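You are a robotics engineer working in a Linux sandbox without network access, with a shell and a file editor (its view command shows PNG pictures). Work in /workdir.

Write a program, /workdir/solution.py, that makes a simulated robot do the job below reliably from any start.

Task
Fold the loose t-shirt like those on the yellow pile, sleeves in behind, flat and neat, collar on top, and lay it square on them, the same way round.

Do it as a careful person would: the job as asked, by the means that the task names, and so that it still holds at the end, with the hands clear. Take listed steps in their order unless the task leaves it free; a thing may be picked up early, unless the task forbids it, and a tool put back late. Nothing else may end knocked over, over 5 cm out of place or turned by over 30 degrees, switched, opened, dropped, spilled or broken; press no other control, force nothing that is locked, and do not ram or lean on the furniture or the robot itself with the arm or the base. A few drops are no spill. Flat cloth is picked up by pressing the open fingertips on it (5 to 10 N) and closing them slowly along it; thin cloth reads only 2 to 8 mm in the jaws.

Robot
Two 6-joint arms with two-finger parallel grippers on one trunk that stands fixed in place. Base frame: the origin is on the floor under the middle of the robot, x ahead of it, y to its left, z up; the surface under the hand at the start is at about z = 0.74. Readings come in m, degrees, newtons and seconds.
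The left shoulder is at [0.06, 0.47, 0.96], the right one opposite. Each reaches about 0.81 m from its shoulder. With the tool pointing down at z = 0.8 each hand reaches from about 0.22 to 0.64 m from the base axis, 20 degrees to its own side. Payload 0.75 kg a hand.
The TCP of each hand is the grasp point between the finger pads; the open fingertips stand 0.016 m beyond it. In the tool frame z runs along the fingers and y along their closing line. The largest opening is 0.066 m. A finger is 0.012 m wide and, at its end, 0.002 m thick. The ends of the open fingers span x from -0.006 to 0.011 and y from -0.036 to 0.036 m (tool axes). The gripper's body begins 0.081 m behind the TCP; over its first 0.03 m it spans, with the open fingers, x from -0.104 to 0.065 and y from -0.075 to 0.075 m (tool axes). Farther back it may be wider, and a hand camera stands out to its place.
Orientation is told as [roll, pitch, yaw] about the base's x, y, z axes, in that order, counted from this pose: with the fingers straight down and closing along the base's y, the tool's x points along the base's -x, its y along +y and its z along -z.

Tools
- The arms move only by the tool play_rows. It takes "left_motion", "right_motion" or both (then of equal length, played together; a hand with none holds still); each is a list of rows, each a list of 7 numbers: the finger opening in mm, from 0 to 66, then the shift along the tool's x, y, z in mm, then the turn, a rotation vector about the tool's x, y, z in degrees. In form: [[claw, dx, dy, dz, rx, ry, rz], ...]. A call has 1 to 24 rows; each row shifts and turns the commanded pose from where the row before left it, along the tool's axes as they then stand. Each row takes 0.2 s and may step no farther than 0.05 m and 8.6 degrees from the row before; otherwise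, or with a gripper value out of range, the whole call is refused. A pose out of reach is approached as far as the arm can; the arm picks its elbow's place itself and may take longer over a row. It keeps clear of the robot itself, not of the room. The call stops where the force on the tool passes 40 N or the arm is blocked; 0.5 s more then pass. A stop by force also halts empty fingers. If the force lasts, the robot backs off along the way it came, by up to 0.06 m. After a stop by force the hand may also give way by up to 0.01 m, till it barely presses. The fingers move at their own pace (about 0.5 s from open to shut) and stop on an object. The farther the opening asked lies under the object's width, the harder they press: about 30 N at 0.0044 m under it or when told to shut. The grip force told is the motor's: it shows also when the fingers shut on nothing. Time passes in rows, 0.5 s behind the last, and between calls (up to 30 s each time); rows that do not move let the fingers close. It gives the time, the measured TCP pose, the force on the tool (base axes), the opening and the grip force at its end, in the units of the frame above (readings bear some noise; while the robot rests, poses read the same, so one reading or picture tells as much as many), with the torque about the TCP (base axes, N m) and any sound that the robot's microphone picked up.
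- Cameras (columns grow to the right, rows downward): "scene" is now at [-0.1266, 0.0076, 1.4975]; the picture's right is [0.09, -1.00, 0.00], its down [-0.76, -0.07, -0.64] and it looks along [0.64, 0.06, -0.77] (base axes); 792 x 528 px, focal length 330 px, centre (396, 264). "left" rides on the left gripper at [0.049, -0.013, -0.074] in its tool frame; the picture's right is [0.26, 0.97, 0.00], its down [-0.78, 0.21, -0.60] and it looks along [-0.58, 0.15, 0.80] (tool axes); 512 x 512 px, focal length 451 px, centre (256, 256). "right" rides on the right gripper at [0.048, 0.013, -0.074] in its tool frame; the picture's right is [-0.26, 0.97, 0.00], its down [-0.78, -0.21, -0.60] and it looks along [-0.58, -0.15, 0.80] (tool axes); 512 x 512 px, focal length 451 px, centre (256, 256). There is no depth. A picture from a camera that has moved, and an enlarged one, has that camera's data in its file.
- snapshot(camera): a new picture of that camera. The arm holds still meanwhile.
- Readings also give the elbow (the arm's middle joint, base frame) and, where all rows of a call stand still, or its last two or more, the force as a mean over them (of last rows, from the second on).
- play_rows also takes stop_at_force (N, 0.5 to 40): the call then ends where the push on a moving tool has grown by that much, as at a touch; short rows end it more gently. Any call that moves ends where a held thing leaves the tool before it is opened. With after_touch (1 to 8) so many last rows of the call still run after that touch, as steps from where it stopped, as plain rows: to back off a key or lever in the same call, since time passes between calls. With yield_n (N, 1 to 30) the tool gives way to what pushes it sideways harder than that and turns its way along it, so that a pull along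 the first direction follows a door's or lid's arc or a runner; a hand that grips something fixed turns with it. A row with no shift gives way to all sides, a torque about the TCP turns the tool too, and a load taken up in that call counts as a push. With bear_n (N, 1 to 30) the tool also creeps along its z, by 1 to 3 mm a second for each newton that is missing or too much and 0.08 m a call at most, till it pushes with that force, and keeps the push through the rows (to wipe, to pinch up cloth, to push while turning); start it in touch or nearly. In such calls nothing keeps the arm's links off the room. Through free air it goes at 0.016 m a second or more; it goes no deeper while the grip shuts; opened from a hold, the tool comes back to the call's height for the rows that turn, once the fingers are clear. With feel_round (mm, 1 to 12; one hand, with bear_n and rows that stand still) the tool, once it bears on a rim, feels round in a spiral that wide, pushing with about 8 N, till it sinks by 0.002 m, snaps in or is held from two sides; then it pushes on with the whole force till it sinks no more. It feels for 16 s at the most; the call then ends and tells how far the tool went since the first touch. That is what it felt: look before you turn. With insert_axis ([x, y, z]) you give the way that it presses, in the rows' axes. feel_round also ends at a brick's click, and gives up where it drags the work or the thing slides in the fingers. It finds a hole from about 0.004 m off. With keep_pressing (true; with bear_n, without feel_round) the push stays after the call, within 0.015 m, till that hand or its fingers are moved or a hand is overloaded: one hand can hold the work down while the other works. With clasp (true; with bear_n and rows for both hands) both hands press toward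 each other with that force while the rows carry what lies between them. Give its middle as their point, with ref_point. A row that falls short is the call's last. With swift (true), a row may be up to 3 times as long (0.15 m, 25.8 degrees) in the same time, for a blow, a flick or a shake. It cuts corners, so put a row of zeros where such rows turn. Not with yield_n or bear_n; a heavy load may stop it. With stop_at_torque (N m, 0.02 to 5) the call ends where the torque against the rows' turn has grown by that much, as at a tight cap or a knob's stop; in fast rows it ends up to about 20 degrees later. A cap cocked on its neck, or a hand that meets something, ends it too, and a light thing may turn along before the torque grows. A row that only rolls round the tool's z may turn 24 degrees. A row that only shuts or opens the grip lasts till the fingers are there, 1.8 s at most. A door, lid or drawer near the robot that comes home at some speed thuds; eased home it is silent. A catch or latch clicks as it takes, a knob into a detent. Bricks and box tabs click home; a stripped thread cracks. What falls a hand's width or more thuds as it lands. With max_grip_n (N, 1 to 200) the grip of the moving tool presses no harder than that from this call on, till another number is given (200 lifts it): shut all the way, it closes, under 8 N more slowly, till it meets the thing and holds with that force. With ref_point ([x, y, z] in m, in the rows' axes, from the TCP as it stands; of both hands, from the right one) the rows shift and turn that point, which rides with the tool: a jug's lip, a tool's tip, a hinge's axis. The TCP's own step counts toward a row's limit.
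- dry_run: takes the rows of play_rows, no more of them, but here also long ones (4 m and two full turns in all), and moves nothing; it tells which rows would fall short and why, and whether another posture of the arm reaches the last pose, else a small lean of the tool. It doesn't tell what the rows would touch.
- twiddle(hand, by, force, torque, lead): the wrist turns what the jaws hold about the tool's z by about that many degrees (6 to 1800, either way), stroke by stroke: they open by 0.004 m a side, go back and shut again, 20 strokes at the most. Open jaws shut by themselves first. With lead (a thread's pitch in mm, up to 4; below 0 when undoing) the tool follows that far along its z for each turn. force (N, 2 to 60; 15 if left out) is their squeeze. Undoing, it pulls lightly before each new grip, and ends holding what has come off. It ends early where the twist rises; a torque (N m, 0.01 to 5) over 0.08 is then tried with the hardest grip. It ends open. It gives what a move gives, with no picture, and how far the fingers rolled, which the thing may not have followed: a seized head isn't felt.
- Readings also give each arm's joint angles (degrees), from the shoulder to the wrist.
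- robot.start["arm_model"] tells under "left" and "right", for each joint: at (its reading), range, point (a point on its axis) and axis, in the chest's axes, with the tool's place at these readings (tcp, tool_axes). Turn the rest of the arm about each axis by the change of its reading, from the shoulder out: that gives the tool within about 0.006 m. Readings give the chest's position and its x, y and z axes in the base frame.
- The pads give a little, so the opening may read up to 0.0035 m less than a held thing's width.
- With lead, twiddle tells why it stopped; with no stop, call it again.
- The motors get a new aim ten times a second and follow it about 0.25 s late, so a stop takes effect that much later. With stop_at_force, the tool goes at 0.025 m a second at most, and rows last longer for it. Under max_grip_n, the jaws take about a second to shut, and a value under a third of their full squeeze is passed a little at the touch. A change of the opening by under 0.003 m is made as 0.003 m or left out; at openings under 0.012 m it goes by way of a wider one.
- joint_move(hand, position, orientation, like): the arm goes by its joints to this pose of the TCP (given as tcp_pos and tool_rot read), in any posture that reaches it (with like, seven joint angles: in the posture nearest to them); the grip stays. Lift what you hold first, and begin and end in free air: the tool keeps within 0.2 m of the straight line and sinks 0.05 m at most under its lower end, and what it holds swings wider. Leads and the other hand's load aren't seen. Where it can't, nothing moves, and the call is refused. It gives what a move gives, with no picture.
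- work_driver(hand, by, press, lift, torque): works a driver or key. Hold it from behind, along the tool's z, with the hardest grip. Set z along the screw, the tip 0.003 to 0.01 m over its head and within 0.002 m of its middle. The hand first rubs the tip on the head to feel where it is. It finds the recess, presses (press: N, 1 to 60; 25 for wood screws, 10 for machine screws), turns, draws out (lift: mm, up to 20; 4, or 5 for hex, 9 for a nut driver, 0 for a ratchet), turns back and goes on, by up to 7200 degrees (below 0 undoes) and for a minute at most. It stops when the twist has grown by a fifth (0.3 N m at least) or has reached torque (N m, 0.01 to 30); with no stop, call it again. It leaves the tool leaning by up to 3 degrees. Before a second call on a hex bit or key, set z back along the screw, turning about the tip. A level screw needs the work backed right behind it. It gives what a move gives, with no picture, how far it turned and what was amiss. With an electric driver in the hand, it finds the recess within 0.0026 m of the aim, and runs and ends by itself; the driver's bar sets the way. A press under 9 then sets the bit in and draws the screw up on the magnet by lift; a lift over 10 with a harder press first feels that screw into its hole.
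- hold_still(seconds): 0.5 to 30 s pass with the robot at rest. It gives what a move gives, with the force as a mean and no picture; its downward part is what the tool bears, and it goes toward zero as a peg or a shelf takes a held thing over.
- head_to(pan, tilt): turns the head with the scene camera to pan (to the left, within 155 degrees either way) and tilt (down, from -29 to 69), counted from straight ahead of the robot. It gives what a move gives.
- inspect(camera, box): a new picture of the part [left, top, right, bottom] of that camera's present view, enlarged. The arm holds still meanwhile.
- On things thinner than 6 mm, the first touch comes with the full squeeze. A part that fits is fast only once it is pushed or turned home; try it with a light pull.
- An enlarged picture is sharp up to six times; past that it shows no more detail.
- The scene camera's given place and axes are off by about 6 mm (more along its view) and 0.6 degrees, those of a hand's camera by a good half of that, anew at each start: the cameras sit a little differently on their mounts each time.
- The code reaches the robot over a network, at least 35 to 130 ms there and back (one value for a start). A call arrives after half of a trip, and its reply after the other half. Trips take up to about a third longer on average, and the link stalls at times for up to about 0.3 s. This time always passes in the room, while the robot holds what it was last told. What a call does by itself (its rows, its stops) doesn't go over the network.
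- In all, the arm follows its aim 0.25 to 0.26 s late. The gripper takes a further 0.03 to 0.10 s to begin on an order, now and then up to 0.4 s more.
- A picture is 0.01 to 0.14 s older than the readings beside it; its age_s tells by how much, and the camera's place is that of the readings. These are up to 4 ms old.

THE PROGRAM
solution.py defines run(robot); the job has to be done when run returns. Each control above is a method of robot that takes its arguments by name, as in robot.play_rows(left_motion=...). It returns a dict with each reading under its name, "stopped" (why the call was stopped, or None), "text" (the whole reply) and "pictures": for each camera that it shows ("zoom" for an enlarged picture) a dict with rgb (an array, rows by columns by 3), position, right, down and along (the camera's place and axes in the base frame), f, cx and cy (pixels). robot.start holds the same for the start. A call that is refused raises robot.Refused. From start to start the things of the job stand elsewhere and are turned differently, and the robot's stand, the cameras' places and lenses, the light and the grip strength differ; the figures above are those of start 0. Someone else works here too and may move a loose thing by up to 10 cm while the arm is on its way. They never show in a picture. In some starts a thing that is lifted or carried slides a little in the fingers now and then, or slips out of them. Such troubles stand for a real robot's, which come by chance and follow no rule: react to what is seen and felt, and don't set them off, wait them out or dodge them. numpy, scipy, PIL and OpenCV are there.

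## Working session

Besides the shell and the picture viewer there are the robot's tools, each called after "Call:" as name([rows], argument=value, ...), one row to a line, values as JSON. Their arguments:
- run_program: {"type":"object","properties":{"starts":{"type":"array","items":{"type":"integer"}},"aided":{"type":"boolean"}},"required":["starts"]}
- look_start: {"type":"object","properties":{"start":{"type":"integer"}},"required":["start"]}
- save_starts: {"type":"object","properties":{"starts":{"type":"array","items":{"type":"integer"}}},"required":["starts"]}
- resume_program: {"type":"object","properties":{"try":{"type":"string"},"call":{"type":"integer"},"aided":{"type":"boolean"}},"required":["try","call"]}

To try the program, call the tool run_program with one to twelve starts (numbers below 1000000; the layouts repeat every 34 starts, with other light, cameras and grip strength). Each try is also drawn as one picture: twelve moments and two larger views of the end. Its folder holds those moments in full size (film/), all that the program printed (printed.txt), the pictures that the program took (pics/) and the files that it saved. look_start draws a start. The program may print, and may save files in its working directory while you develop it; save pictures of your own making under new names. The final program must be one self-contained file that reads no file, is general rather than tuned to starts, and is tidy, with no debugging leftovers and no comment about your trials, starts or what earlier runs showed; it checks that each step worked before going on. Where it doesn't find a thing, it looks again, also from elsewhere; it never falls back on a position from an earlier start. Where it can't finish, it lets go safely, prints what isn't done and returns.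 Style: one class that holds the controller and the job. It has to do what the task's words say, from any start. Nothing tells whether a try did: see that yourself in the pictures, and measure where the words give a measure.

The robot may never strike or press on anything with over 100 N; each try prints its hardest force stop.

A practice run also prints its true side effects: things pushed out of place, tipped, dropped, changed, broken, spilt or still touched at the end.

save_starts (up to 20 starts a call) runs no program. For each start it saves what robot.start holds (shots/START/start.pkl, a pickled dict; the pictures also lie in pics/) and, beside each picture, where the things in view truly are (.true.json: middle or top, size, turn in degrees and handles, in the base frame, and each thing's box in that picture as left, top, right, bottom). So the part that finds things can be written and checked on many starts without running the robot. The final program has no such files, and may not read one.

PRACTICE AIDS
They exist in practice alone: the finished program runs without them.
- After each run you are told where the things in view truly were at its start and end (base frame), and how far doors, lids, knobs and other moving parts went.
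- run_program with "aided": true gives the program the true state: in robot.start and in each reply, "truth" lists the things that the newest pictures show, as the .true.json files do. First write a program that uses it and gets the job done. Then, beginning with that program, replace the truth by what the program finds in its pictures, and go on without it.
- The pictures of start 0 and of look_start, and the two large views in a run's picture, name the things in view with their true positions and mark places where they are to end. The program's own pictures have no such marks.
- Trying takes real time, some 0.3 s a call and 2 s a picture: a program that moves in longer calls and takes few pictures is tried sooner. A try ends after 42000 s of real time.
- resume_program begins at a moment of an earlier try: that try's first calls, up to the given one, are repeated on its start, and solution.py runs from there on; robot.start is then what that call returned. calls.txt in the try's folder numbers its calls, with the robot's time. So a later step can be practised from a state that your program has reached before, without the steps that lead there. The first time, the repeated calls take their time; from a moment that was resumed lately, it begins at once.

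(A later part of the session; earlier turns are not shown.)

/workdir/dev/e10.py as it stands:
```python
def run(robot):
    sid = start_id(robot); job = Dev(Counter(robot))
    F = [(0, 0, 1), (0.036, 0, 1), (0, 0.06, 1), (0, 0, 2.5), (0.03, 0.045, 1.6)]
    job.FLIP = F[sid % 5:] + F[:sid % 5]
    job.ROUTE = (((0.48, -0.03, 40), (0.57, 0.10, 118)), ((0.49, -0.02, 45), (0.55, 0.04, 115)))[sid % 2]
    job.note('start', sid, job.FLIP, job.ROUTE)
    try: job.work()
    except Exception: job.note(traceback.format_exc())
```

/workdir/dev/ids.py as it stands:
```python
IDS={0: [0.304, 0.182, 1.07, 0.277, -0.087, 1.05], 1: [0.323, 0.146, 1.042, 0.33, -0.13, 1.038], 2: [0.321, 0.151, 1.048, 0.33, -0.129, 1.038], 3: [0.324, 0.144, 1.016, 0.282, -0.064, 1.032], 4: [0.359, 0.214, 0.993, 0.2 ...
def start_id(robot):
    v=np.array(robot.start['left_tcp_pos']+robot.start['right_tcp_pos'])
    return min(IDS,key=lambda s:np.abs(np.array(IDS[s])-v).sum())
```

```bash
cd /workdir/dev; wc -l core.py job.py devlog.py ids.py e10.py fake3.py; cat core.py
```

```text
  307 core.py
  641 job.py
   40 devlog.py
    4 ids.py
    8 e10.py
   59 fake3.py
 1059 total
"""Fold the loose t-shirt and lay it on the pile of folded ones."""
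from dataclasses import dataclass
from itertools import permutations

import cv2
import numpy as np
from scipy.optimize import least_squares
from scipy.spatial import cKDTree
from scipy.spatial.transform import Rotation

HANDS = ("left", "right")
SIDE = {"left": 1, "right": -1}
SHOULDER = {"left": np.array([0.06, 0.47, 0.96]), "right": np.array([0.06, -0.47, 0.96])}
UP = np.array([0.0, 0.0, 1.0])
DOWNWARD = np.diag([-1.0, 1.0, -1.0])   # tool axes with the fingers straight down
TIP = np.array([0.004, 0.0, 0.016])     # the fingertips' middle, in tool axes
TABLE = 0.741


# Geometry. A frame is (x, y, yaw) on the table; in it, u runs along the yaw and v to its left.

def heading(deg):
    return np.array([np.cos(np.radians(deg)), np.sin(np.radians(deg)), 0.0])


def spin(deg):
    c, s, _ = heading(deg)
    return np.array([[c, -s], [s, c]])


def unit(v):
    return v / np.linalg.norm(v)


def flat(p, height=0.0):
    return np.array([p[0], p[1], TABLE + height])


def place(frame, u, v, height=0.0):
    return flat(np.asarray(frame[:2]) + spin(frame[2]) @ [u, v], height)


def local(frame, points):
    return (np.asarray(points)[..., :2] - frame[:2]) @ spin(frame[2])


def curve(points, share):
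    """A point of the Bezier curve with these control points."""
    while len(points) > 1:
        points = [a + share * (b - a) for a, b in zip(points, points[1:])]
    return points[0]


def veer(frame, length, swing):
    """The frame after it has gone sideways, to its left, along an arc."""
    chord = length * np.sinc(swing / 360) * heading(frame[2] + 90 + swing / 2)
    return frame + chord + swing * UP


def turn(axis, deg):
    return Rotation.from_rotvec(unit(np.asarray(axis, float)) * np.radians(deg)).as_matrix()


def twist(a, b):
    """The rotation vector, in a's axes, that takes orientation a to b."""
    return Rotation.from_matrix(a.T @ b).as_rotvec()


def blend(a, b, share):
    return a @ Rotation.from_rotvec(twist(a, b) * share).as_matrix()


def tool(yaw, lean=0.0):
    """Fingers down, closing across the yaw and leaning so that they point along it."""
    return turn(UP, yaw) @ turn([0, 1, 0], -lean) @ DOWNWARD


def away(hand, point):
    return unit(flat(point) - flat(SHOULDER[hand]))


def reaches(hand, tip, axes):
    wrist = tip - axes @ TIP - 0.2 * axes[:, 2] - SHOULDER[hand]
    out, up = np.hypot(*wrist[:2]), wrist[2]
    if up > 0.156 * out:
        return np.hypot(out, up) < 0.595
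    return out < 0.3 or np.hypot(out - 0.302, up - 0.047) < 0.293


def within_reach(hand, tip, axes):
    """The pose, leaned away from the shoulder as far as it takes to reach it, or else drawn in."""
    hinge = np.cross(tip - SHOULDER[hand], UP)
    while not reaches(hand, tip, axes) and -axes[2, 2] > np.cos(np.radians(57)):
        axes = turn(hinge, 1) @ axes
    tries = (tip - back * away(hand, tip) for back in np.arange(0, 0.15, 0.003))
    return next((t for t in tries if reaches(hand, t, axes)), tip), axes


def level(hand, tip, yaw, least=0):
    """Like leaned, but with both fingertips kept at one height."""
    way = np.sign((tip - SHOULDER[hand]) @ heading(yaw))
    tries = [tool(yaw, way * deg) for deg in range(least, 48)]
    return next((t for t in tries if reaches(hand, tip + 0.014 * away(hand, tip), t)), tries[-1])


# Pictures

def project(pic, points):
    d = np.asarray(points, float) - pic["position"]
    uv = np.stack([d @ pic["right"], d @ pic["down"]], -1) / (d @ pic["along"])[..., None]
    return pic["f"] * uv + [pic["cx"], pic["cy"]]


def ground(pic, uv, z):
    uv = (np.asarray(uv, float) - [pic["cx"], pic["cy"]]) / pic["f"]
    ray = pic["along"] + uv[..., :1] * pic["right"] + uv[..., 1:] * pic["down"]
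    return pic["position"] + ray * (z - pic["position"][2]) / np.minimum(ray[..., 2:], -1e-3)


def colours(rgb):
    """Masks of yellow cloth and of the green table."""
    r, g, b = cv2.split(cv2.GaussianBlur(rgb.astype(np.float32), (0, 0), 1.0) + 1)
    yellow = (b < 0.52 * r) & (b < 0.68 * g) & (g > 0.55 * r) & (g < 0.97 * r)
    green = (g > 1.12 * r) & (g > 0.95 * b)
    lit = np.maximum(r, g)
    bright = np.percentile(lit[yellow | green], 70) if (yellow | green).any() else 255
    return yellow & (lit > 0.4 * bright), green & (lit > 0.25 * bright)


def border(pic, z):
    """Points where cloth meets bare table, on the plane at height z."""
    k = np.ones((3, 3), np.uint8)
    yellow, green = (cv2.morphologyEx(m.astype(np.uint8), cv2.MORPH_OPEN, k, iterations=2)
                     for m in colours(pic["rgb"]))
    v, u = np.nonzero((yellow - cv2.erode(yellow, k)) & cv2.dilate(green, k, iterations=6))
    points = ground(pic, np.stack([u, v], -1), z)[:, :2]
    return points[np.unique(np.round(points / 0.002), axis=0, return_index=True)[1]]


def outlines(pic, without=None, cell=0.002):
    """The silhouettes of the yellow things on the table, the largest first; a known one can be left out."""
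    origin = np.array([0.14, -0.5])
    x, y = np.meshgrid(np.arange(origin[0], 0.9, cell), np.arange(origin[1], 0.8, cell))
    uv = project(pic, np.stack([x, y, np.full_like(x, TABLE)], -1)).astype(np.float32)
    mask = cv2.remap(colours(pic["rgb"])[0].astype(np.float32), uv[..., 0], uv[..., 1], cv2.INTER_LINEAR)
    mask = cv2.morphologyEx((mask > 0.5).astype(np.uint8), cv2.MORPH_CLOSE, np.ones((3, 3), np.uint8))
    if without is not None:
        for thickness in (cv2.FILLED, 5):
            cv2.drawContours(mask, [np.round((without - origin) / cell).astype(np.int32)], 0, 0, thickness)
    found = [c[:, 0] * cell + origin for c in cv2.findContours(mask, cv2.RETR_EXTERNAL, cv2.CHAIN_APPROX_NONE)[0]]
    return sorted((c for c in found if area(c) > 0.015), key=area, reverse=True)


def find_print(pic, centre, z, cell=0.002):
    """The middle of the print on a shirt's front near this place, or None."""
    steps = np.arange(-0.09, 0.09, cell)
    x, y = np.meshgrid(centre[0] + steps, centre[1] + steps)
    uv = project(pic, np.stack([x, y, np.full_like(x, z)], -1)).astype(np.float32)
    rgb = cv2.remap(pic["rgb"], uv[..., 0], uv[..., 1], cv2.INTER_LINEAR)
    yellow, green = colours(rgb)
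    if yellow.mean() < 0.3:
        return None
    ink = ~yellow & ~green & (rgb.max(2) > 0.75 * np.median(rgb.max(2)[yellow]))
    ink = cv2.morphologyEx(ink.astype(np.uint8), cv2.MORPH_OPEN, np.ones((3, 3), np.uint8))
    _, _, stats, middles = cv2.connectedComponentsWithStats(ink)
    sizes = stats[1:, cv2.CC_STAT_AREA] * cell ** 2
    if not len(sizes) or not 0.0005 < sizes.max() < 0.006:
        return None
    return centre[:2] + steps[0] + middles[1 + sizes.argmax()] * cell


def area(outline):
    return cv2.contourArea(outline.astype(np.float32))


def centroid(outline):
    m = cv2.moments(outline.astype(np.float32) * 1000)
    return np.array([m["m10"], m["m01"]]) / m["m00"] / 1000


def distances(points, others):
    return cKDTree(others).query(points)[0]


def measure_shirt(outline):
    """The frame (hem's middle, toward the collar) and the measures of a shirt that lies open."""
    middle = centroid(outline)
    tree = cKDTree(outline - middle)

    def lopsided(yaw):
        mirrored = ((outline[::3] - middle) @ spin(yaw) * [1, -1]) @ spin(yaw).T
        return np.minimum(tree.query(mirrored)[0], 0.03).mean()

    yaw = min(np.arange(0, 180, 2.0), key=lopsided)
    yaw = min(np.arange(yaw - 2, yaw + 2, 0.25), key=lopsided)
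    uv = (outline - middle) @ spin(yaw)
    if uv[np.argmax(np.abs(uv[:, 1])), 0] < 0:
        yaw, uv = yaw - 180, -uv
    hem = np.median(uv[(uv[:, 0] < 0) & (np.abs(uv[:, 1]) < 0.1), 0])
    uv = uv - [hem, 0]
    length = uv[:, 0].max()
    half = np.median(np.abs(uv[np.abs(uv[:, 0] / length - 0.28) < 0.18, 1]))
    cuff = np.mean([uv[np.argmax(s * uv[:, 1] + 0.25 * uv[:, 0])] * [1, s] for s in (1, -1)], 0)
    frame = np.r_[middle + spin(yaw) @ [hem, 0], yaw]
    return frame, dict(outline=uv, length=length, half=half, cuff=cuff, lopsided=lopsided(yaw))


def register(model, points, about, span, swing=6.0, tol=0.004):
    """The shift and the turn about a point that lay the model on the points, and the gaps that are left."""
    tree, seen = cKDTree(model - about), points - about

    def gaps(x):
        return tree.query((seen - x[:2]) @ spin(x[2]))[0]

    def cost(x):
        return np.minimum(gaps(x), 2 * tol).mean()

    grid = np.arange(-span, span + 1e-6, 0.004)
    starts = (np.array([x, y, a]) for x in grid for y in grid for a in np.arange(-swing, swing + 0.1, 6.0))
    best = min(starts, key=lambda x: cost(x) + 0.01 * np.hypot(*x[:2]))
    steps = np.array([[3, 0, 0], [0, 3, 0], [0, 0, 3000], [2, 2, 0], [2, -2, 0]]) / 1000
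    for scale in (1, 0.5, 0.25, 0.12):
        for _ in range(10):
            better = min([best, *(best + scale * steps), *(best - scale * steps)], key=cost)
            if better is best:
                break
            best = better
    return best[:2], best[2], gaps(best)


def fit_line(a, b):
    line = np.array([0.0, np.median(b)])
    for tol in (0.03, 0.015, 0.008, 0.004):
        line = np.polyfit(a, b, 1, w=1 / (1 + ((b - np.polyval(line, a)) / tol) ** 2))
    return line


def fit_corners(outline, yaw):
    """Corners (back left, back right, front right, front left) and yaw of a four-sided outline."""
    middle = centroid(outline)
    for _ in range(2):
        uv = (outline - middle) @ spin(yaw)
        low, high = np.percentile(uv, [4, 96], axis=0)
        n = (2 * uv - low - high) / (high - low)
        sides = [fit_line(*uv[(s * n[:, 1] > 0.3) & (np.abs(n[:, 0]) < 0.78)].T) for s in (1, -1)]
        ends = [fit_line(*uv[(s * n[:, 0] > 0.3) & (np.abs(n[:, 1]) < 0.7)].T[::-1]) for s in (-1, 1)]
        corners = []
        for side, end in ((sides[0], ends[0]), (sides[1], ends[0]), (sides[1], ends[1]), (sides[0], ends[1])):
            u = (end[0] * side[1] + end[1]) / (1 - end[0] * side[0])
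            corners.append(middle + spin(yaw) @ [u, np.polyval(side, u)])
        yaw += np.degrees(np.arctan((sides[0][0] + sides[1][0]) / 2))
    return np.array(corners), yaw


def box_gaps(eye, outline, frame, size):
    """How far the outline's points lie outside the silhouette of a box on the table."""
    length, width, height = size
    foot = np.array([place(frame, u * length, v * width)[:2] for u in (-0.5, 0.5) for v in (-0.5, 0.5)])
    top = eye[:2] + (foot - eye[:2]) * (eye[2] - TABLE) / (eye[2] - TABLE - height)
    points = np.vstack([foot, top])
    hull = points[cv2.convexHull(points.astype(np.float32), returnPoints=False)[:, 0]]
    edges = np.roll(hull, -1, 0) - hull
    normals = edges[:, ::-1] * [1, -1] / np.linalg.norm(edges, axis=1)[:, None]
    return (outline @ normals.T - (hull * normals).sum(1)).max(1)


def fit_box(eye, outline, size=None):
    """The frame and size of the box whose silhouette on the table is this outline; its foot counts most."""
    middle = centroid(outline)
    guess = np.array([0.19, 0.17, 0.063] if size is None else size)
    trust = 2.0 if size is None else 30.0
    normals = (np.roll(outline, -5, 0) - np.roll(outline, 5, 0))[:, ::-1] * [1, -1]
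    normals *= np.sign(((outline - middle) * normals).sum(1, keepdims=True))
    weights = np.where(normals @ unit(eye[:2] - middle) > 0.2 * np.linalg.norm(normals, axis=1), 1.0, 0.3)

    def misfit(x):
        return np.r_[(weights * box_gaps(eye, outline, x[:3] * [1, 1, 300], x[3:]))[::2], (x[3:] - guess) * trust]

    fits = [least_squares(misfit, np.r_[middle, yaw / 300, guess], loss="soft_l1", f_scale=0.003)
            for yaw in (-60, -20, 20, 60)]
    best = min(fits, key=lambda fit: fit.cost)
    (x, y, yaw), size = best.x[:3] * [1, 1, 300], best.x[3:]
    if size[0] < size[1]:
        yaw, size = yaw + 90, size[[1, 0, 2]]
    return np.array([x, y, (yaw + 45) % 90 - 45]), size


def mount_error(pic, tip, axes, gap):
    """How far right and down a hand camera sits off its stated place, by where the fingertips show."""
    r, g, b = cv2.split(cv2.GaussianBlur(pic["rgb"].astype(np.float32), (0, 0), 1.2))
    tint = np.maximum(r, g) - np.minimum(r, b)
    corners = np.array([tip + axes @ [0.007, s * gap / 2, 0.0] for s in (-1, 1)])
    offsets = []
    for uv, way in zip(project(pic, corners), ([0.6, -0.8], [-0.6, -0.8])):
        left, top = np.maximum(uv.astype(int) - 45, 0)
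        patch = tint[top:top + 90, left:left + 90]
        if not patch.size:
            return None
        low, middle, high = np.percentile(patch, [2, 45, 80])
        finger = (patch < low + 0.4 * (high - low)).astype(np.uint8)
        finger = np.argwhere(cv2.morphologyEx(finger, cv2.MORPH_OPEN, np.ones((3, 3), np.uint8)))[:, ::-1]
        if len(finger) < 50 or middle < low + 0.6 * (high - low):
            return None
        offsets.append(finger[np.argmax(finger @ way)] + [left, top] - uv)
    if np.linalg.norm(offsets[0] - offsets[1]) > 20 or np.abs(offsets).max() > 43:
        return None
    return -np.mean(offsets, 0) * ((tip - pic["position"]) @ pic["along"]) / pic["f"]
```

```bash
cd /workdir/dev; cat job.py | head -420
```

```text
class Unfinished(Exception):
    """The job cannot be finished."""


class Setback(Exception):
    """A step went wrong, but may be tried again."""


@dataclass
class Bite:
    """A pinch at the cloth's edge: one finger on the cloth, the other on the table beside it."""
    edge: np.ndarray        # the point of the outline that is taken
    out: float              # heading from the cloth over that point
    yaw: float              # of the tool
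    lean: int = 0           # of the tool, at the least
    depth: float = 0.030    # of the inner finger inside the edge
    width: float = 0.038    # of the opening
    top: float = 0.0        # height of the cloth's layers
    dip: float = 0.0        # of the outer finger, to get down beside them
    fine: bool = False      # whether to aim again once the fingers are down
    shift: np.ndarray = None

    @property
    def inner(self):
        return self.edge - self.depth * heading(self.out)

    @property
    def middle(self):
        return self.inner + self.width / 2 * heading(self.out)


class ShirtFolder:
    """Folds the shirt on the table and lays it on its pile.

    Only one hand reaches the pile where it stands, so it is drawn to the middle of the table to take the
    shirt, and then put back.
    """

    PARK = {"left": (np.array([0.28, 0.49, 1.045]), tool(-30), 38),
            "right": (np.array([0.30, -0.30, 1.035]), tool(30), 38)}
    VIEWS = ((15, 50), (0, 56), (30, 45))   # of the head: pan, tilt
    HELD = 0.0008                           # the least opening with cloth in the jaws
    DIPS = (0, 2, 4, -1, 3, 6)              # added to a bite's dip after so many misses
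    FLIP = (0, 0, 1)  # dev
    ROUTE = ((0.48, -0.03, 40), (0.57, 0.10, 118))  # dev

    def __init__(self, robot):
        self.robot = robot
        self.reading = robot.start
        self.goal = {hand: (*self.pose(hand), 1000 * min(self.gap(hand), 0.066)) for hand in HANDS}
        self.trail = []                                         # the way the held cloth has come
        self.misses = dict.fromkeys(HANDS, 0)                   # empty pinches in the present step
        self.mounts = {hand: [] for hand in HANDS}              # errors of the hand cameras' places
        self.offset = {hand: np.zeros(3) for hand in HANDS}     # from the head camera's places to the hands'
        self.window = self.pic = None                           # the head camera's picture of the table
        self.seen = []                                          # silhouettes of the shirt and of the pile
        self.shirt = self.outline = self.yaw = None             # its measures when open, and how it lies now
        self.pile = self.size = self.home = None
        self.stacked = False

    # Arms

    def pose(self, hand):
        """The place of the fingertips' middle and the tool's axes, as read."""
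        axes = Rotation.from_euler("xyz", self.reading[f"{hand}_tool_rot"], degrees=True).as_matrix() @ DOWNWARD
        return self.reading[f"{hand}_tcp_pos"] + axes @ TIP, axes

    def gap(self, hand):
        return self.reading[f"{hand}_finger_gap"]

    def move(self, stations, step=0.046):
        """Go through stations of {hand: (tip, axes, opening in mm)}; False if the robot stopped early."""
        path, last = [], self.goal
        for station in stations:
            station = {hand: (*within_reach(hand, tip, axes), gap) for hand, (tip, axes, gap) in station.items()}
            count = max(max(np.linalg.norm(tip - last[hand][0]) / step,
                            np.degrees(np.linalg.norm(twist(last[hand][1], axes))) / 8.5)
                        for hand, (tip, axes, _) in station.items())
            for share in np.linspace(0, 1, int(count) + 2)[1:]:
                path.append({hand: (last[hand][0] + share * (tip - last[hand][0]), blend(last[hand][1], axes, share),
                                    last[hand][2] + share * (gap - last[hand][2]))
                             for hand, (tip, axes, gap) in station.items()})
            last = station
        return all(self.play(path[i:i + 24]) for i in range(0, len(path), 24))

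    def play(self, path):
        motions = {}
        for hand in path[0]:
            rows = motions[f"{hand}_motion"] = []
            for tip, axes, gap in (row[hand] for row in path):
                old_tip, old_axes, _ = self.goal[hand]
                shift = old_axes.T @ (tip - axes @ TIP - old_tip) + TIP
                rows.append(np.r_[np.clip(gap, 0, 66), 1000 * shift, np.degrees(twist(old_axes, axes))].tolist())
                self.goal[hand] = tip, axes, gap
        self.reading = self.robot.play_rows(**motions)
        stopped = self.reading["stopped"] or "now the measured" in self.reading["text"]
        if stopped:
            for hand in path[0]:
                self.goal[hand] = *self.pose(hand), self.goal[hand][2]
        return not stopped

    def park(self):
        """Lift the hands straight up, and take them out of the view."""
        for _ in range(3):
            lifted = {hand: (np.r_[tip[:2], max(tip[2], min(tip[2] + 0.06, TABLE + 0.14))], axes, gap)
                      for hand, (tip, axes, gap) in self.goal.items()}
            self.move([lifted, self.PARK])
            if all(np.linalg.norm(self.pose(hand)[0] - self.PARK[hand][0]) < 0.02 for hand in HANDS):
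                return
            self.goal = {hand: (*self.pose(hand), self.goal[hand][2]) for hand in HANDS}

    # Eyes

    def face(self, pan, tilt):
        self.robot.head_to(pan=pan, tilt=tilt)
        pic = self.robot.snapshot(camera="scene")["pictures"]["scene"]
        uv = project(pic, [flat((x, y)) for x in (0.2, 0.8) for y in (-0.34, 0.62)])
        size = np.array(pic["rgb"].shape[1::-1]) - 1
        self.window = np.clip([uv.min(0), uv.max(0)], 0, size).astype(int).ravel().tolist()

    def table_picture(self):
        return self.robot.inspect(camera="scene", box=self.window)["pictures"]["zoom"]

    def hand_picture(self, hand):
        pic = dict(self.robot.snapshot(camera=hand)["pictures"][hand])
        error = mount_error(pic, *self.pose(hand), self.gap(hand)) if self.gap(hand) > 0.02 else None
        if error is not None:
            self.mounts[hand].append(error)
        if self.mounts[hand]:
            right, down = np.median(self.mounts[hand], 0)
            pic["position"] = pic["position"] + right * pic["right"] + down * pic["down"]
        return pic

    def tell_apart(self):
        """The silhouettes of the shirt and of the pile; one of them is still where it was."""
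        found = outlines(self.pic)[:2]
        if self.stacked:
            return found[:1] * 2
        if len(found) == 1 and self.seen:
            still = max(self.seen, key=lambda old: (distances(old, found[0]) < 0.005).mean())
            found = [still, *outlines(self.pic, still)[:1]]
        if len(found) < 2:
            return []
        return min(permutations(found), key=lambda pair: min(
            (np.linalg.norm(centroid(new) - centroid(old)) for new, old in zip(pair, self.seen)), default=0))

    def look(self, height=0.003):
        """Clear the view, and find the pile and the outline of the shirt, whose edge lies at this height."""
        self.park()
        for view in (None, *self.VIEWS) if self.window else self.VIEWS:
            if view:
                self.face(*view)
            self.pic = self.table_picture()
            seen = self.tell_apart()
            if seen:
                break
        else:
            raise Unfinished("the shirt and its pile are not both in sight")
        self.seen, eye = seen, self.pic["position"]
        self.outline = eye[:2] + (seen[0] - eye[:2]) * (1 - height / (eye[2] - TABLE))
        self.pile, size = fit_box(eye, seen[1], self.size)
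        self.note("pile", self.pile, size)
        if self.size is None:
            self.size = size

    def check_unmoved(self):
        """With the hands about to touch down, see that things still lie as in the last look."""
        now = border(self.table_picture(), TABLE)
        now = now[distances(now, np.vstack(self.seen)) < 0.11]
        self.note("moved", (distances(now, border(self.pic, TABLE)) > 0.01).sum(), len(now))
        if (distances(now, border(self.pic, TABLE)) > 0.01).sum() > 80:
            raise Setback("things keep being moved")

    def find_open(self, folded=0):
        """The frame of the shirt (hem's middle, toward the collar) that lies open, or with one side folded."""
        self.look()
        if self.shirt is None:
            frame, self.shirt = measure_shirt(self.outline)
            return frame
        model = self.shirt["outline"].copy()
        if folded:
            model[:, 1] = folded * np.minimum(folded * model[:, 1], self.half_width(model[:, 0]))
        about = centroid(self.outline)
        origin = about - spin(self.yaw) @ centroid(model)
        points = origin + model[folded * model[:, 1] <= 0] @ spin(self.yaw).T
        shift, angle, gaps = register(self.outline, points[::4], about, 0.024, 30)
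        self.note("track", shift, round(angle, 1), round((gaps < 0.012).mean(), 2))
        if (gaps < 0.015).mean() < 0.35:
            raise Setback("the shirt does not lie flat")
        return np.r_[(origin - about - shift) @ spin(angle) + about, self.yaw - angle]

    def find_folded(self, height, lengths):
        """The frame of the middle of the folded shirt, whose length must lie within these limits."""
        self.look(height)
        corners, yaw = fit_corners(self.outline, self.yaw)
        frame = np.r_[corners.mean(0), yaw]
        self.note("folded", frame, 1000 * local(frame, corners).ravel())
        if not lengths[0] < np.ptp(local(frame, corners)[:, 0]) / self.shirt["length"] < lengths[1]:
            raise Setback("the shirt has not taken the shape that it should")
        return frame

    def find_strip(self):
        return self.find_folded(0.005, (0.75, 1.2))

    def find_packet(self):
        return self.find_folded(0.012, (0.35, 0.68))

    def corner(self, point, out):
        """The point of the outline near a place that stands out farthest along a heading."""
        near = self.outline[np.linalg.norm(self.outline - point[:2], axis=1) < 0.035]
        if not len(near):
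            raise Setback("the shirt's edge is not where it should be")
        ahead = near @ heading(out)[:2]
        return flat(near[ahead > ahead.max() - 0.002].mean(0))

    def end_bite(self, frame, v, **shape):
        """A bite at the near end of the folded shirt, this far off its axis; the hand leans clear of the other."""
        uv = local(frame, self.outline)
        u = uv[np.abs(uv[:, 1] - v) < 0.003, 0]
        if not len(u):
            raise Setback("the folded shirt is too narrow")
        lean = int(np.interp(abs(v), [0.055, 0.07], [39, 34]))
        return Bite(place(frame, u.min(), v), frame[2] + 180, frame[2] - 90 * np.sign(v), lean, **shape)

    def shoulder_bites(self, frame):
        """Bites beside the collar that reach far enough in to take the sleeves as well."""
        near = local(frame, self.outline)[:, 0].min()
        corners = {hand: local(frame, self.corner(place(frame, near + 0.025, 0.09 * s), frame[2] + 125 * s))
                   for hand, s in SIDE.items()}
        inner = max(u for u, _ in corners.values()) + 0.027
        bites = {hand: self.end_bite(frame, SIDE[hand] * max(abs(v) - 0.021, 0.056), top=0.008, dip=1.5, fine=True)
                 for hand, (_, v) in corners.items()}
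        for bite in bites.values():
            bite.depth = np.clip(inner - local(frame, bite.edge)[0], 0.035, 0.054)
            bite.width = bite.depth + 0.01
        self.note("corners", *[1000 * c for c in corners.values()], *[round(1000 * b.depth) for b in bites.values()])
        return bites

    def aim(self, hand, bite, touching=False):
        """Set the bite by where the hand's own camera sees the cloth's edge; touching it, the height is known."""
        height = self.pose(hand)[0][2] - 0.003 if touching else TABLE + 0.002 + bite.top / 4
        points = border(self.hand_picture(hand), height) - bite.shift[:2]
        points = points[np.linalg.norm(points - bite.edge[:2], axis=1) < (0.05 if touching else 0.065)]
        if len(points) < 25:
            self.note("no border", hand)
            return
        shift, angle, gaps = register(self.outline, points, bite.edge[:2], 0.028)
        self.note("aim", hand, touching, len(points), 1000 * shift, 1000 * (bite.shift[:2] + shift), round(angle, 1), round((gaps < 0.004).mean(), 2))
        if bite.lean and not touching:
            along = heading(bite.yaw)[:2]
            shift = shift - 0.5 * (shift @ along) * along
        if (gaps < 0.004).mean() > 0.6:
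            bite.shift = bite.shift + np.r_[shift, 0]

    # Handling cloth

    def slide(self, frame, goal, spots, top, route):
        """Press on the cloth at spots {hand: (u, v, tool's yaw)} and take its frame to the goal.

        In a large turn, the route's points (x, y, yaw) bend the way that the spots' middle takes.
        """
        centre = np.mean([spot[:2] for spot in spots.values()], 0)
        start, end = (np.r_[place(f, *centre)[:2], f[2]] for f in (frame, goal))
        points = [start, *np.array(route if abs(goal[2] - frame[2]) > 45 else ()), end]

        def station(share, height):
            now = curve(points, share)
            poses = {}
            for hand, (u, v, yaw) in spots.items():
                arm = np.array([u, v]) - centre
                arm *= 1 + 0.008 * min(1, 3 * share) / max(np.linalg.norm(arm), 0.01)   # keeps the cloth taut
                poses[hand] = place(now, *arm, height), tool(now[2] + yaw), 30 if len(spots) > 1 else 64
            return poses

        way = np.abs(np.diff(points, axis=0)).sum(0)
        shares = np.linspace(0, 1, int(max(np.hypot(*way[:2]) / 0.022, way[2] / 6, 3)) + 2)
        self.move([station(0, top + 0.06), station(0, top + 0.02)])
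        for hand in spots:
            if not self.mounts[hand]:
                self.hand_picture(hand)
        self.check_unmoved()
        if self.move([station(0, top + 0.004), station(0, -0.008)] + [station(share, -0.008) for share in shares]
                     + [station(1, height) for height in (-0.008, top + 0.02, top + 0.06)]):
            self.yaw = goal[2]

    def bring(self, find, goal, slack, spots, top=0.0, route=()):
        """Slide the cloth until it lies within slack (x, y, yaw) of the goal, as the hands reckon places."""
        for attempt in range(4):
            frame = find()
            self.yaw = frame[2]
            felt = frame + np.mean([self.offset[hand] for hand in spots], 0)
            self.note("bring", felt - goal)
            if (np.abs(felt - goal) < np.multiply(slack, 1 + attempt / 6)).all():
                return frame
            if attempt < 3:
                self.slide(felt, np.array(goal), spots, top, route)
        raise Setback("the shirt does not slide to where the hands can work on it")

    def shut(self, hands, press):
        """Close the fingers slowly while they bear on the cloth; False if the robot stopped early."""
        rows = [{} for _ in range(int(max(1000 * self.gap(hand) - 9 for hand in hands) / 5) + 3)]
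        for hand in hands:
            (tip, axes, gap), at = self.goal[hand], self.pose(hand)[0]
            sink = press * np.interp(np.linalg.norm((at - SHOULDER[hand])[:2]), [0.45, 0.68], [0.009, 0.013])
            gaps = [*np.linspace(min(gap, max(1000 * self.gap(hand), 9)), 9, len(rows) - 1), 0]
            for row, gap in zip(rows, gaps):
                row[hand] = np.r_[tip[:2], at[2] - sink], axes, gap
        return self.play(rows)

    def pinch(self, bites):
        """Take the cloth with both hands; a hand that shuts on nothing tries once more."""
        def over(hands, height):
            poses = {}
            for hand in hands:
                bite = bites[hand]
                tip = bite.middle + bite.shift
                dip = 1.9 + 1.6 * away(hand, tip) @ heading(bite.out) + bite.dip
                dip += self.DIPS[self.misses[hand] % len(self.DIPS)]
                axes = turn(heading(bite.out + 90), dip) @ level(hand, tip, bite.yaw, bite.lean)
                if height > 0:
                    tip = tip + (height + bite.top) * UP
                else:
                    tip = tip + (height + 0.007 * np.hypot(*axes[:2, 2])) * UP - 0.005 * away(hand, tip)
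                poses[hand] = tip, axes, 1000 * bite.width
            return poses

        todo, down = list(bites), (0.008, 0, -0.008, -0.008)
        for hand in todo:
            bites[hand].shift = self.offset[hand]
        self.move([over(todo, 0.075), over(todo, 0.02)])
        self.check_unmoved()
        for hand in todo:
            self.aim(hand, bites[hand])
            self.offset[hand] = bites[hand].shift
        for press in (1, 1.2):
            self.move([over(todo, height) for height in (0.018, *down)])
            for hand in (hand for hand in todo if bites[hand].fine):
                self.aim(hand, bites[hand], touching=True)
            astray = [hand for hand in todo if bites[hand].fine and np.linalg.norm(
                (bites[hand].middle + bites[hand].shift - self.pose(hand)[0])[:2]) > 0.005]
            if astray:
                self.move([{hand: (self.goal[hand][0] + 0.035 * UP, *self.goal[hand][1:]) for hand in astray}]
                          + [over(astray, height) for height in (0.022, 0.018, *down)])
            self.shots(todo, "pressed")  # dev
            any(self.shut(todo, press) for _ in range(3))
            self.shots(todo, "pinched")  # dev
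            todo = [hand for hand in todo if self.gap(hand) < self.HELD]
            if not todo:
                self.trail = [{hand: (self.pose(hand)[0] + 0.004 * UP, self.goal[hand][1], 0) for hand in HANDS}]
                return
            before = {hand: bites[hand].shift for hand in todo}
            for hand in todo:
                self.misses[hand] += 1
            self.move([over(todo, 0.012), over(todo, 0.04), over(todo, 0.02)])
            for hand in todo:
                self.aim(hand, bites[hand])
            if any(np.linalg.norm(bites[hand].shift - before[hand]) > 0.015 for hand in todo):
                break
        self.release()
        raise Setback("the fingers get no hold of the cloth")

    def carry(self, stations, step=0.046, commit=0):
        """Take held cloth along. If it slips out before the last commit stations, lay it back as it was."""
        while stations:
            count = len(stations)
            if not self.move(stations, step):
                count = 1 + np.argmin([np.linalg.norm(s["left"][0] - self.pose("left")[0]) for s in stations])
            self.trail, stations = self.trail + stations[:count], stations[count:]
            if min(map(self.gap, HANDS)) < self.HELD and len(stations) >= commit:
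                self.move(self.trail[::-1])
                self.release()
                raise Setback("the cloth slips out of the fingers")

    def release(self, ahead=0.0, opening=26):
        steps = ((0, 0), (0, 0), (0.4, 0.004), (0.8, 0.016), (1, 0.04), (1, 0.08))
        self.move([{hand: (tip + share * ahead + up * UP, axes, max(gap, opening))
                    for hand, (tip, axes, gap) in self.goal.items()} for share, up in steps])

    # Folding

    def half_width(self, u):
        """Of the folded shirt; the lower half is a little narrower, so that it stays hidden."""
        return self.shirt["half"] * (0.535 + 0.02 * np.asarray(u) / self.shirt["length"])

    def excess_width(self, frame, side):
        """How far the held fold lies outside its place, at the sleeve and at the hem; None if it is hidden."""
        points = border(self.table_picture(), TABLE + 0.003)
        points = points[distances(points, self.outline) < 0.2]
        u, v = local(frame, points).T
        resting = points[(side * v < 0.03) & (u < 0.46)]
        if len(resting) < 40:
            return None
        shift, angle, _ = register(self.outline, resting[::2], place(frame, 0.2, 0)[:2], 0.012)
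        u, v = local(np.r_[place(frame, 0.2, 0)[:2] + shift, frame[2] + angle], points).T + [[0.2], [0]]
        fold = (np.abs(side * v - 0.11) < 0.045) & (u > 0.02) & (u < 0.385)
        if fold.sum() < 40 or np.ptp(u[fold]) < 0.15:
            return None
        at = np.array([0.36, 0.02])
        self.note("rest", len(resting), 1000 * shift, round(angle, 1), fold.sum(), round(u[fold].max(), 2))
        return side * np.polyval(fit_line(u[fold], v[fold]), at) - self.half_width(at)

    def fold_side(self, frame, side):
        """Fold one side over with its sleeve. The collar lies to the left."""
        yaw, inward = frame[2], heading(frame[2] - 90 * side)
        cuff, hem = place(frame, *(self.shirt["cuff"] * [1, side])), place(frame, 0, self.shirt["half"] * side)
        bites = {"left": Bite(self.corner(cuff, yaw + 76 * side), yaw + 76 * side, yaw - 180 - 14 * side),
                 "right": Bite(self.corner(hem, yaw + 135 * side), yaw + 135 * side, yaw + 45 * side)}
        ends = {"left": (turn(heading(yaw), 18 * side) @ tool(yaw - 180 + 14 * side), 0.035, 0.056),
                "right": (tool(yaw - 30 * side), 0.024, 0.020)}
        self.pinch(bites)
        stations = [{} for _ in range(14)]
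        for hand, (axes, height, slack) in ends.items():
            u, v = local(frame, bites[hand].inner)
            start, travel = flat(self.pose(hand)[0]), 2 * (abs(v) - self.half_width(u)) - slack
            for station, share in zip(stations, np.linspace(0, 1, len(stations) + 1)[1:]):
                along = travel * (share + (1 - np.cos(np.pi * share)) / 2) / 2
                up = 0.45 * travel * np.sin(np.pi * share) + 0.003 + share * (height - 0.003)
                station[hand] = start + along * inward + up * UP, blend(self.goal[hand][1], axes, share), 0
```

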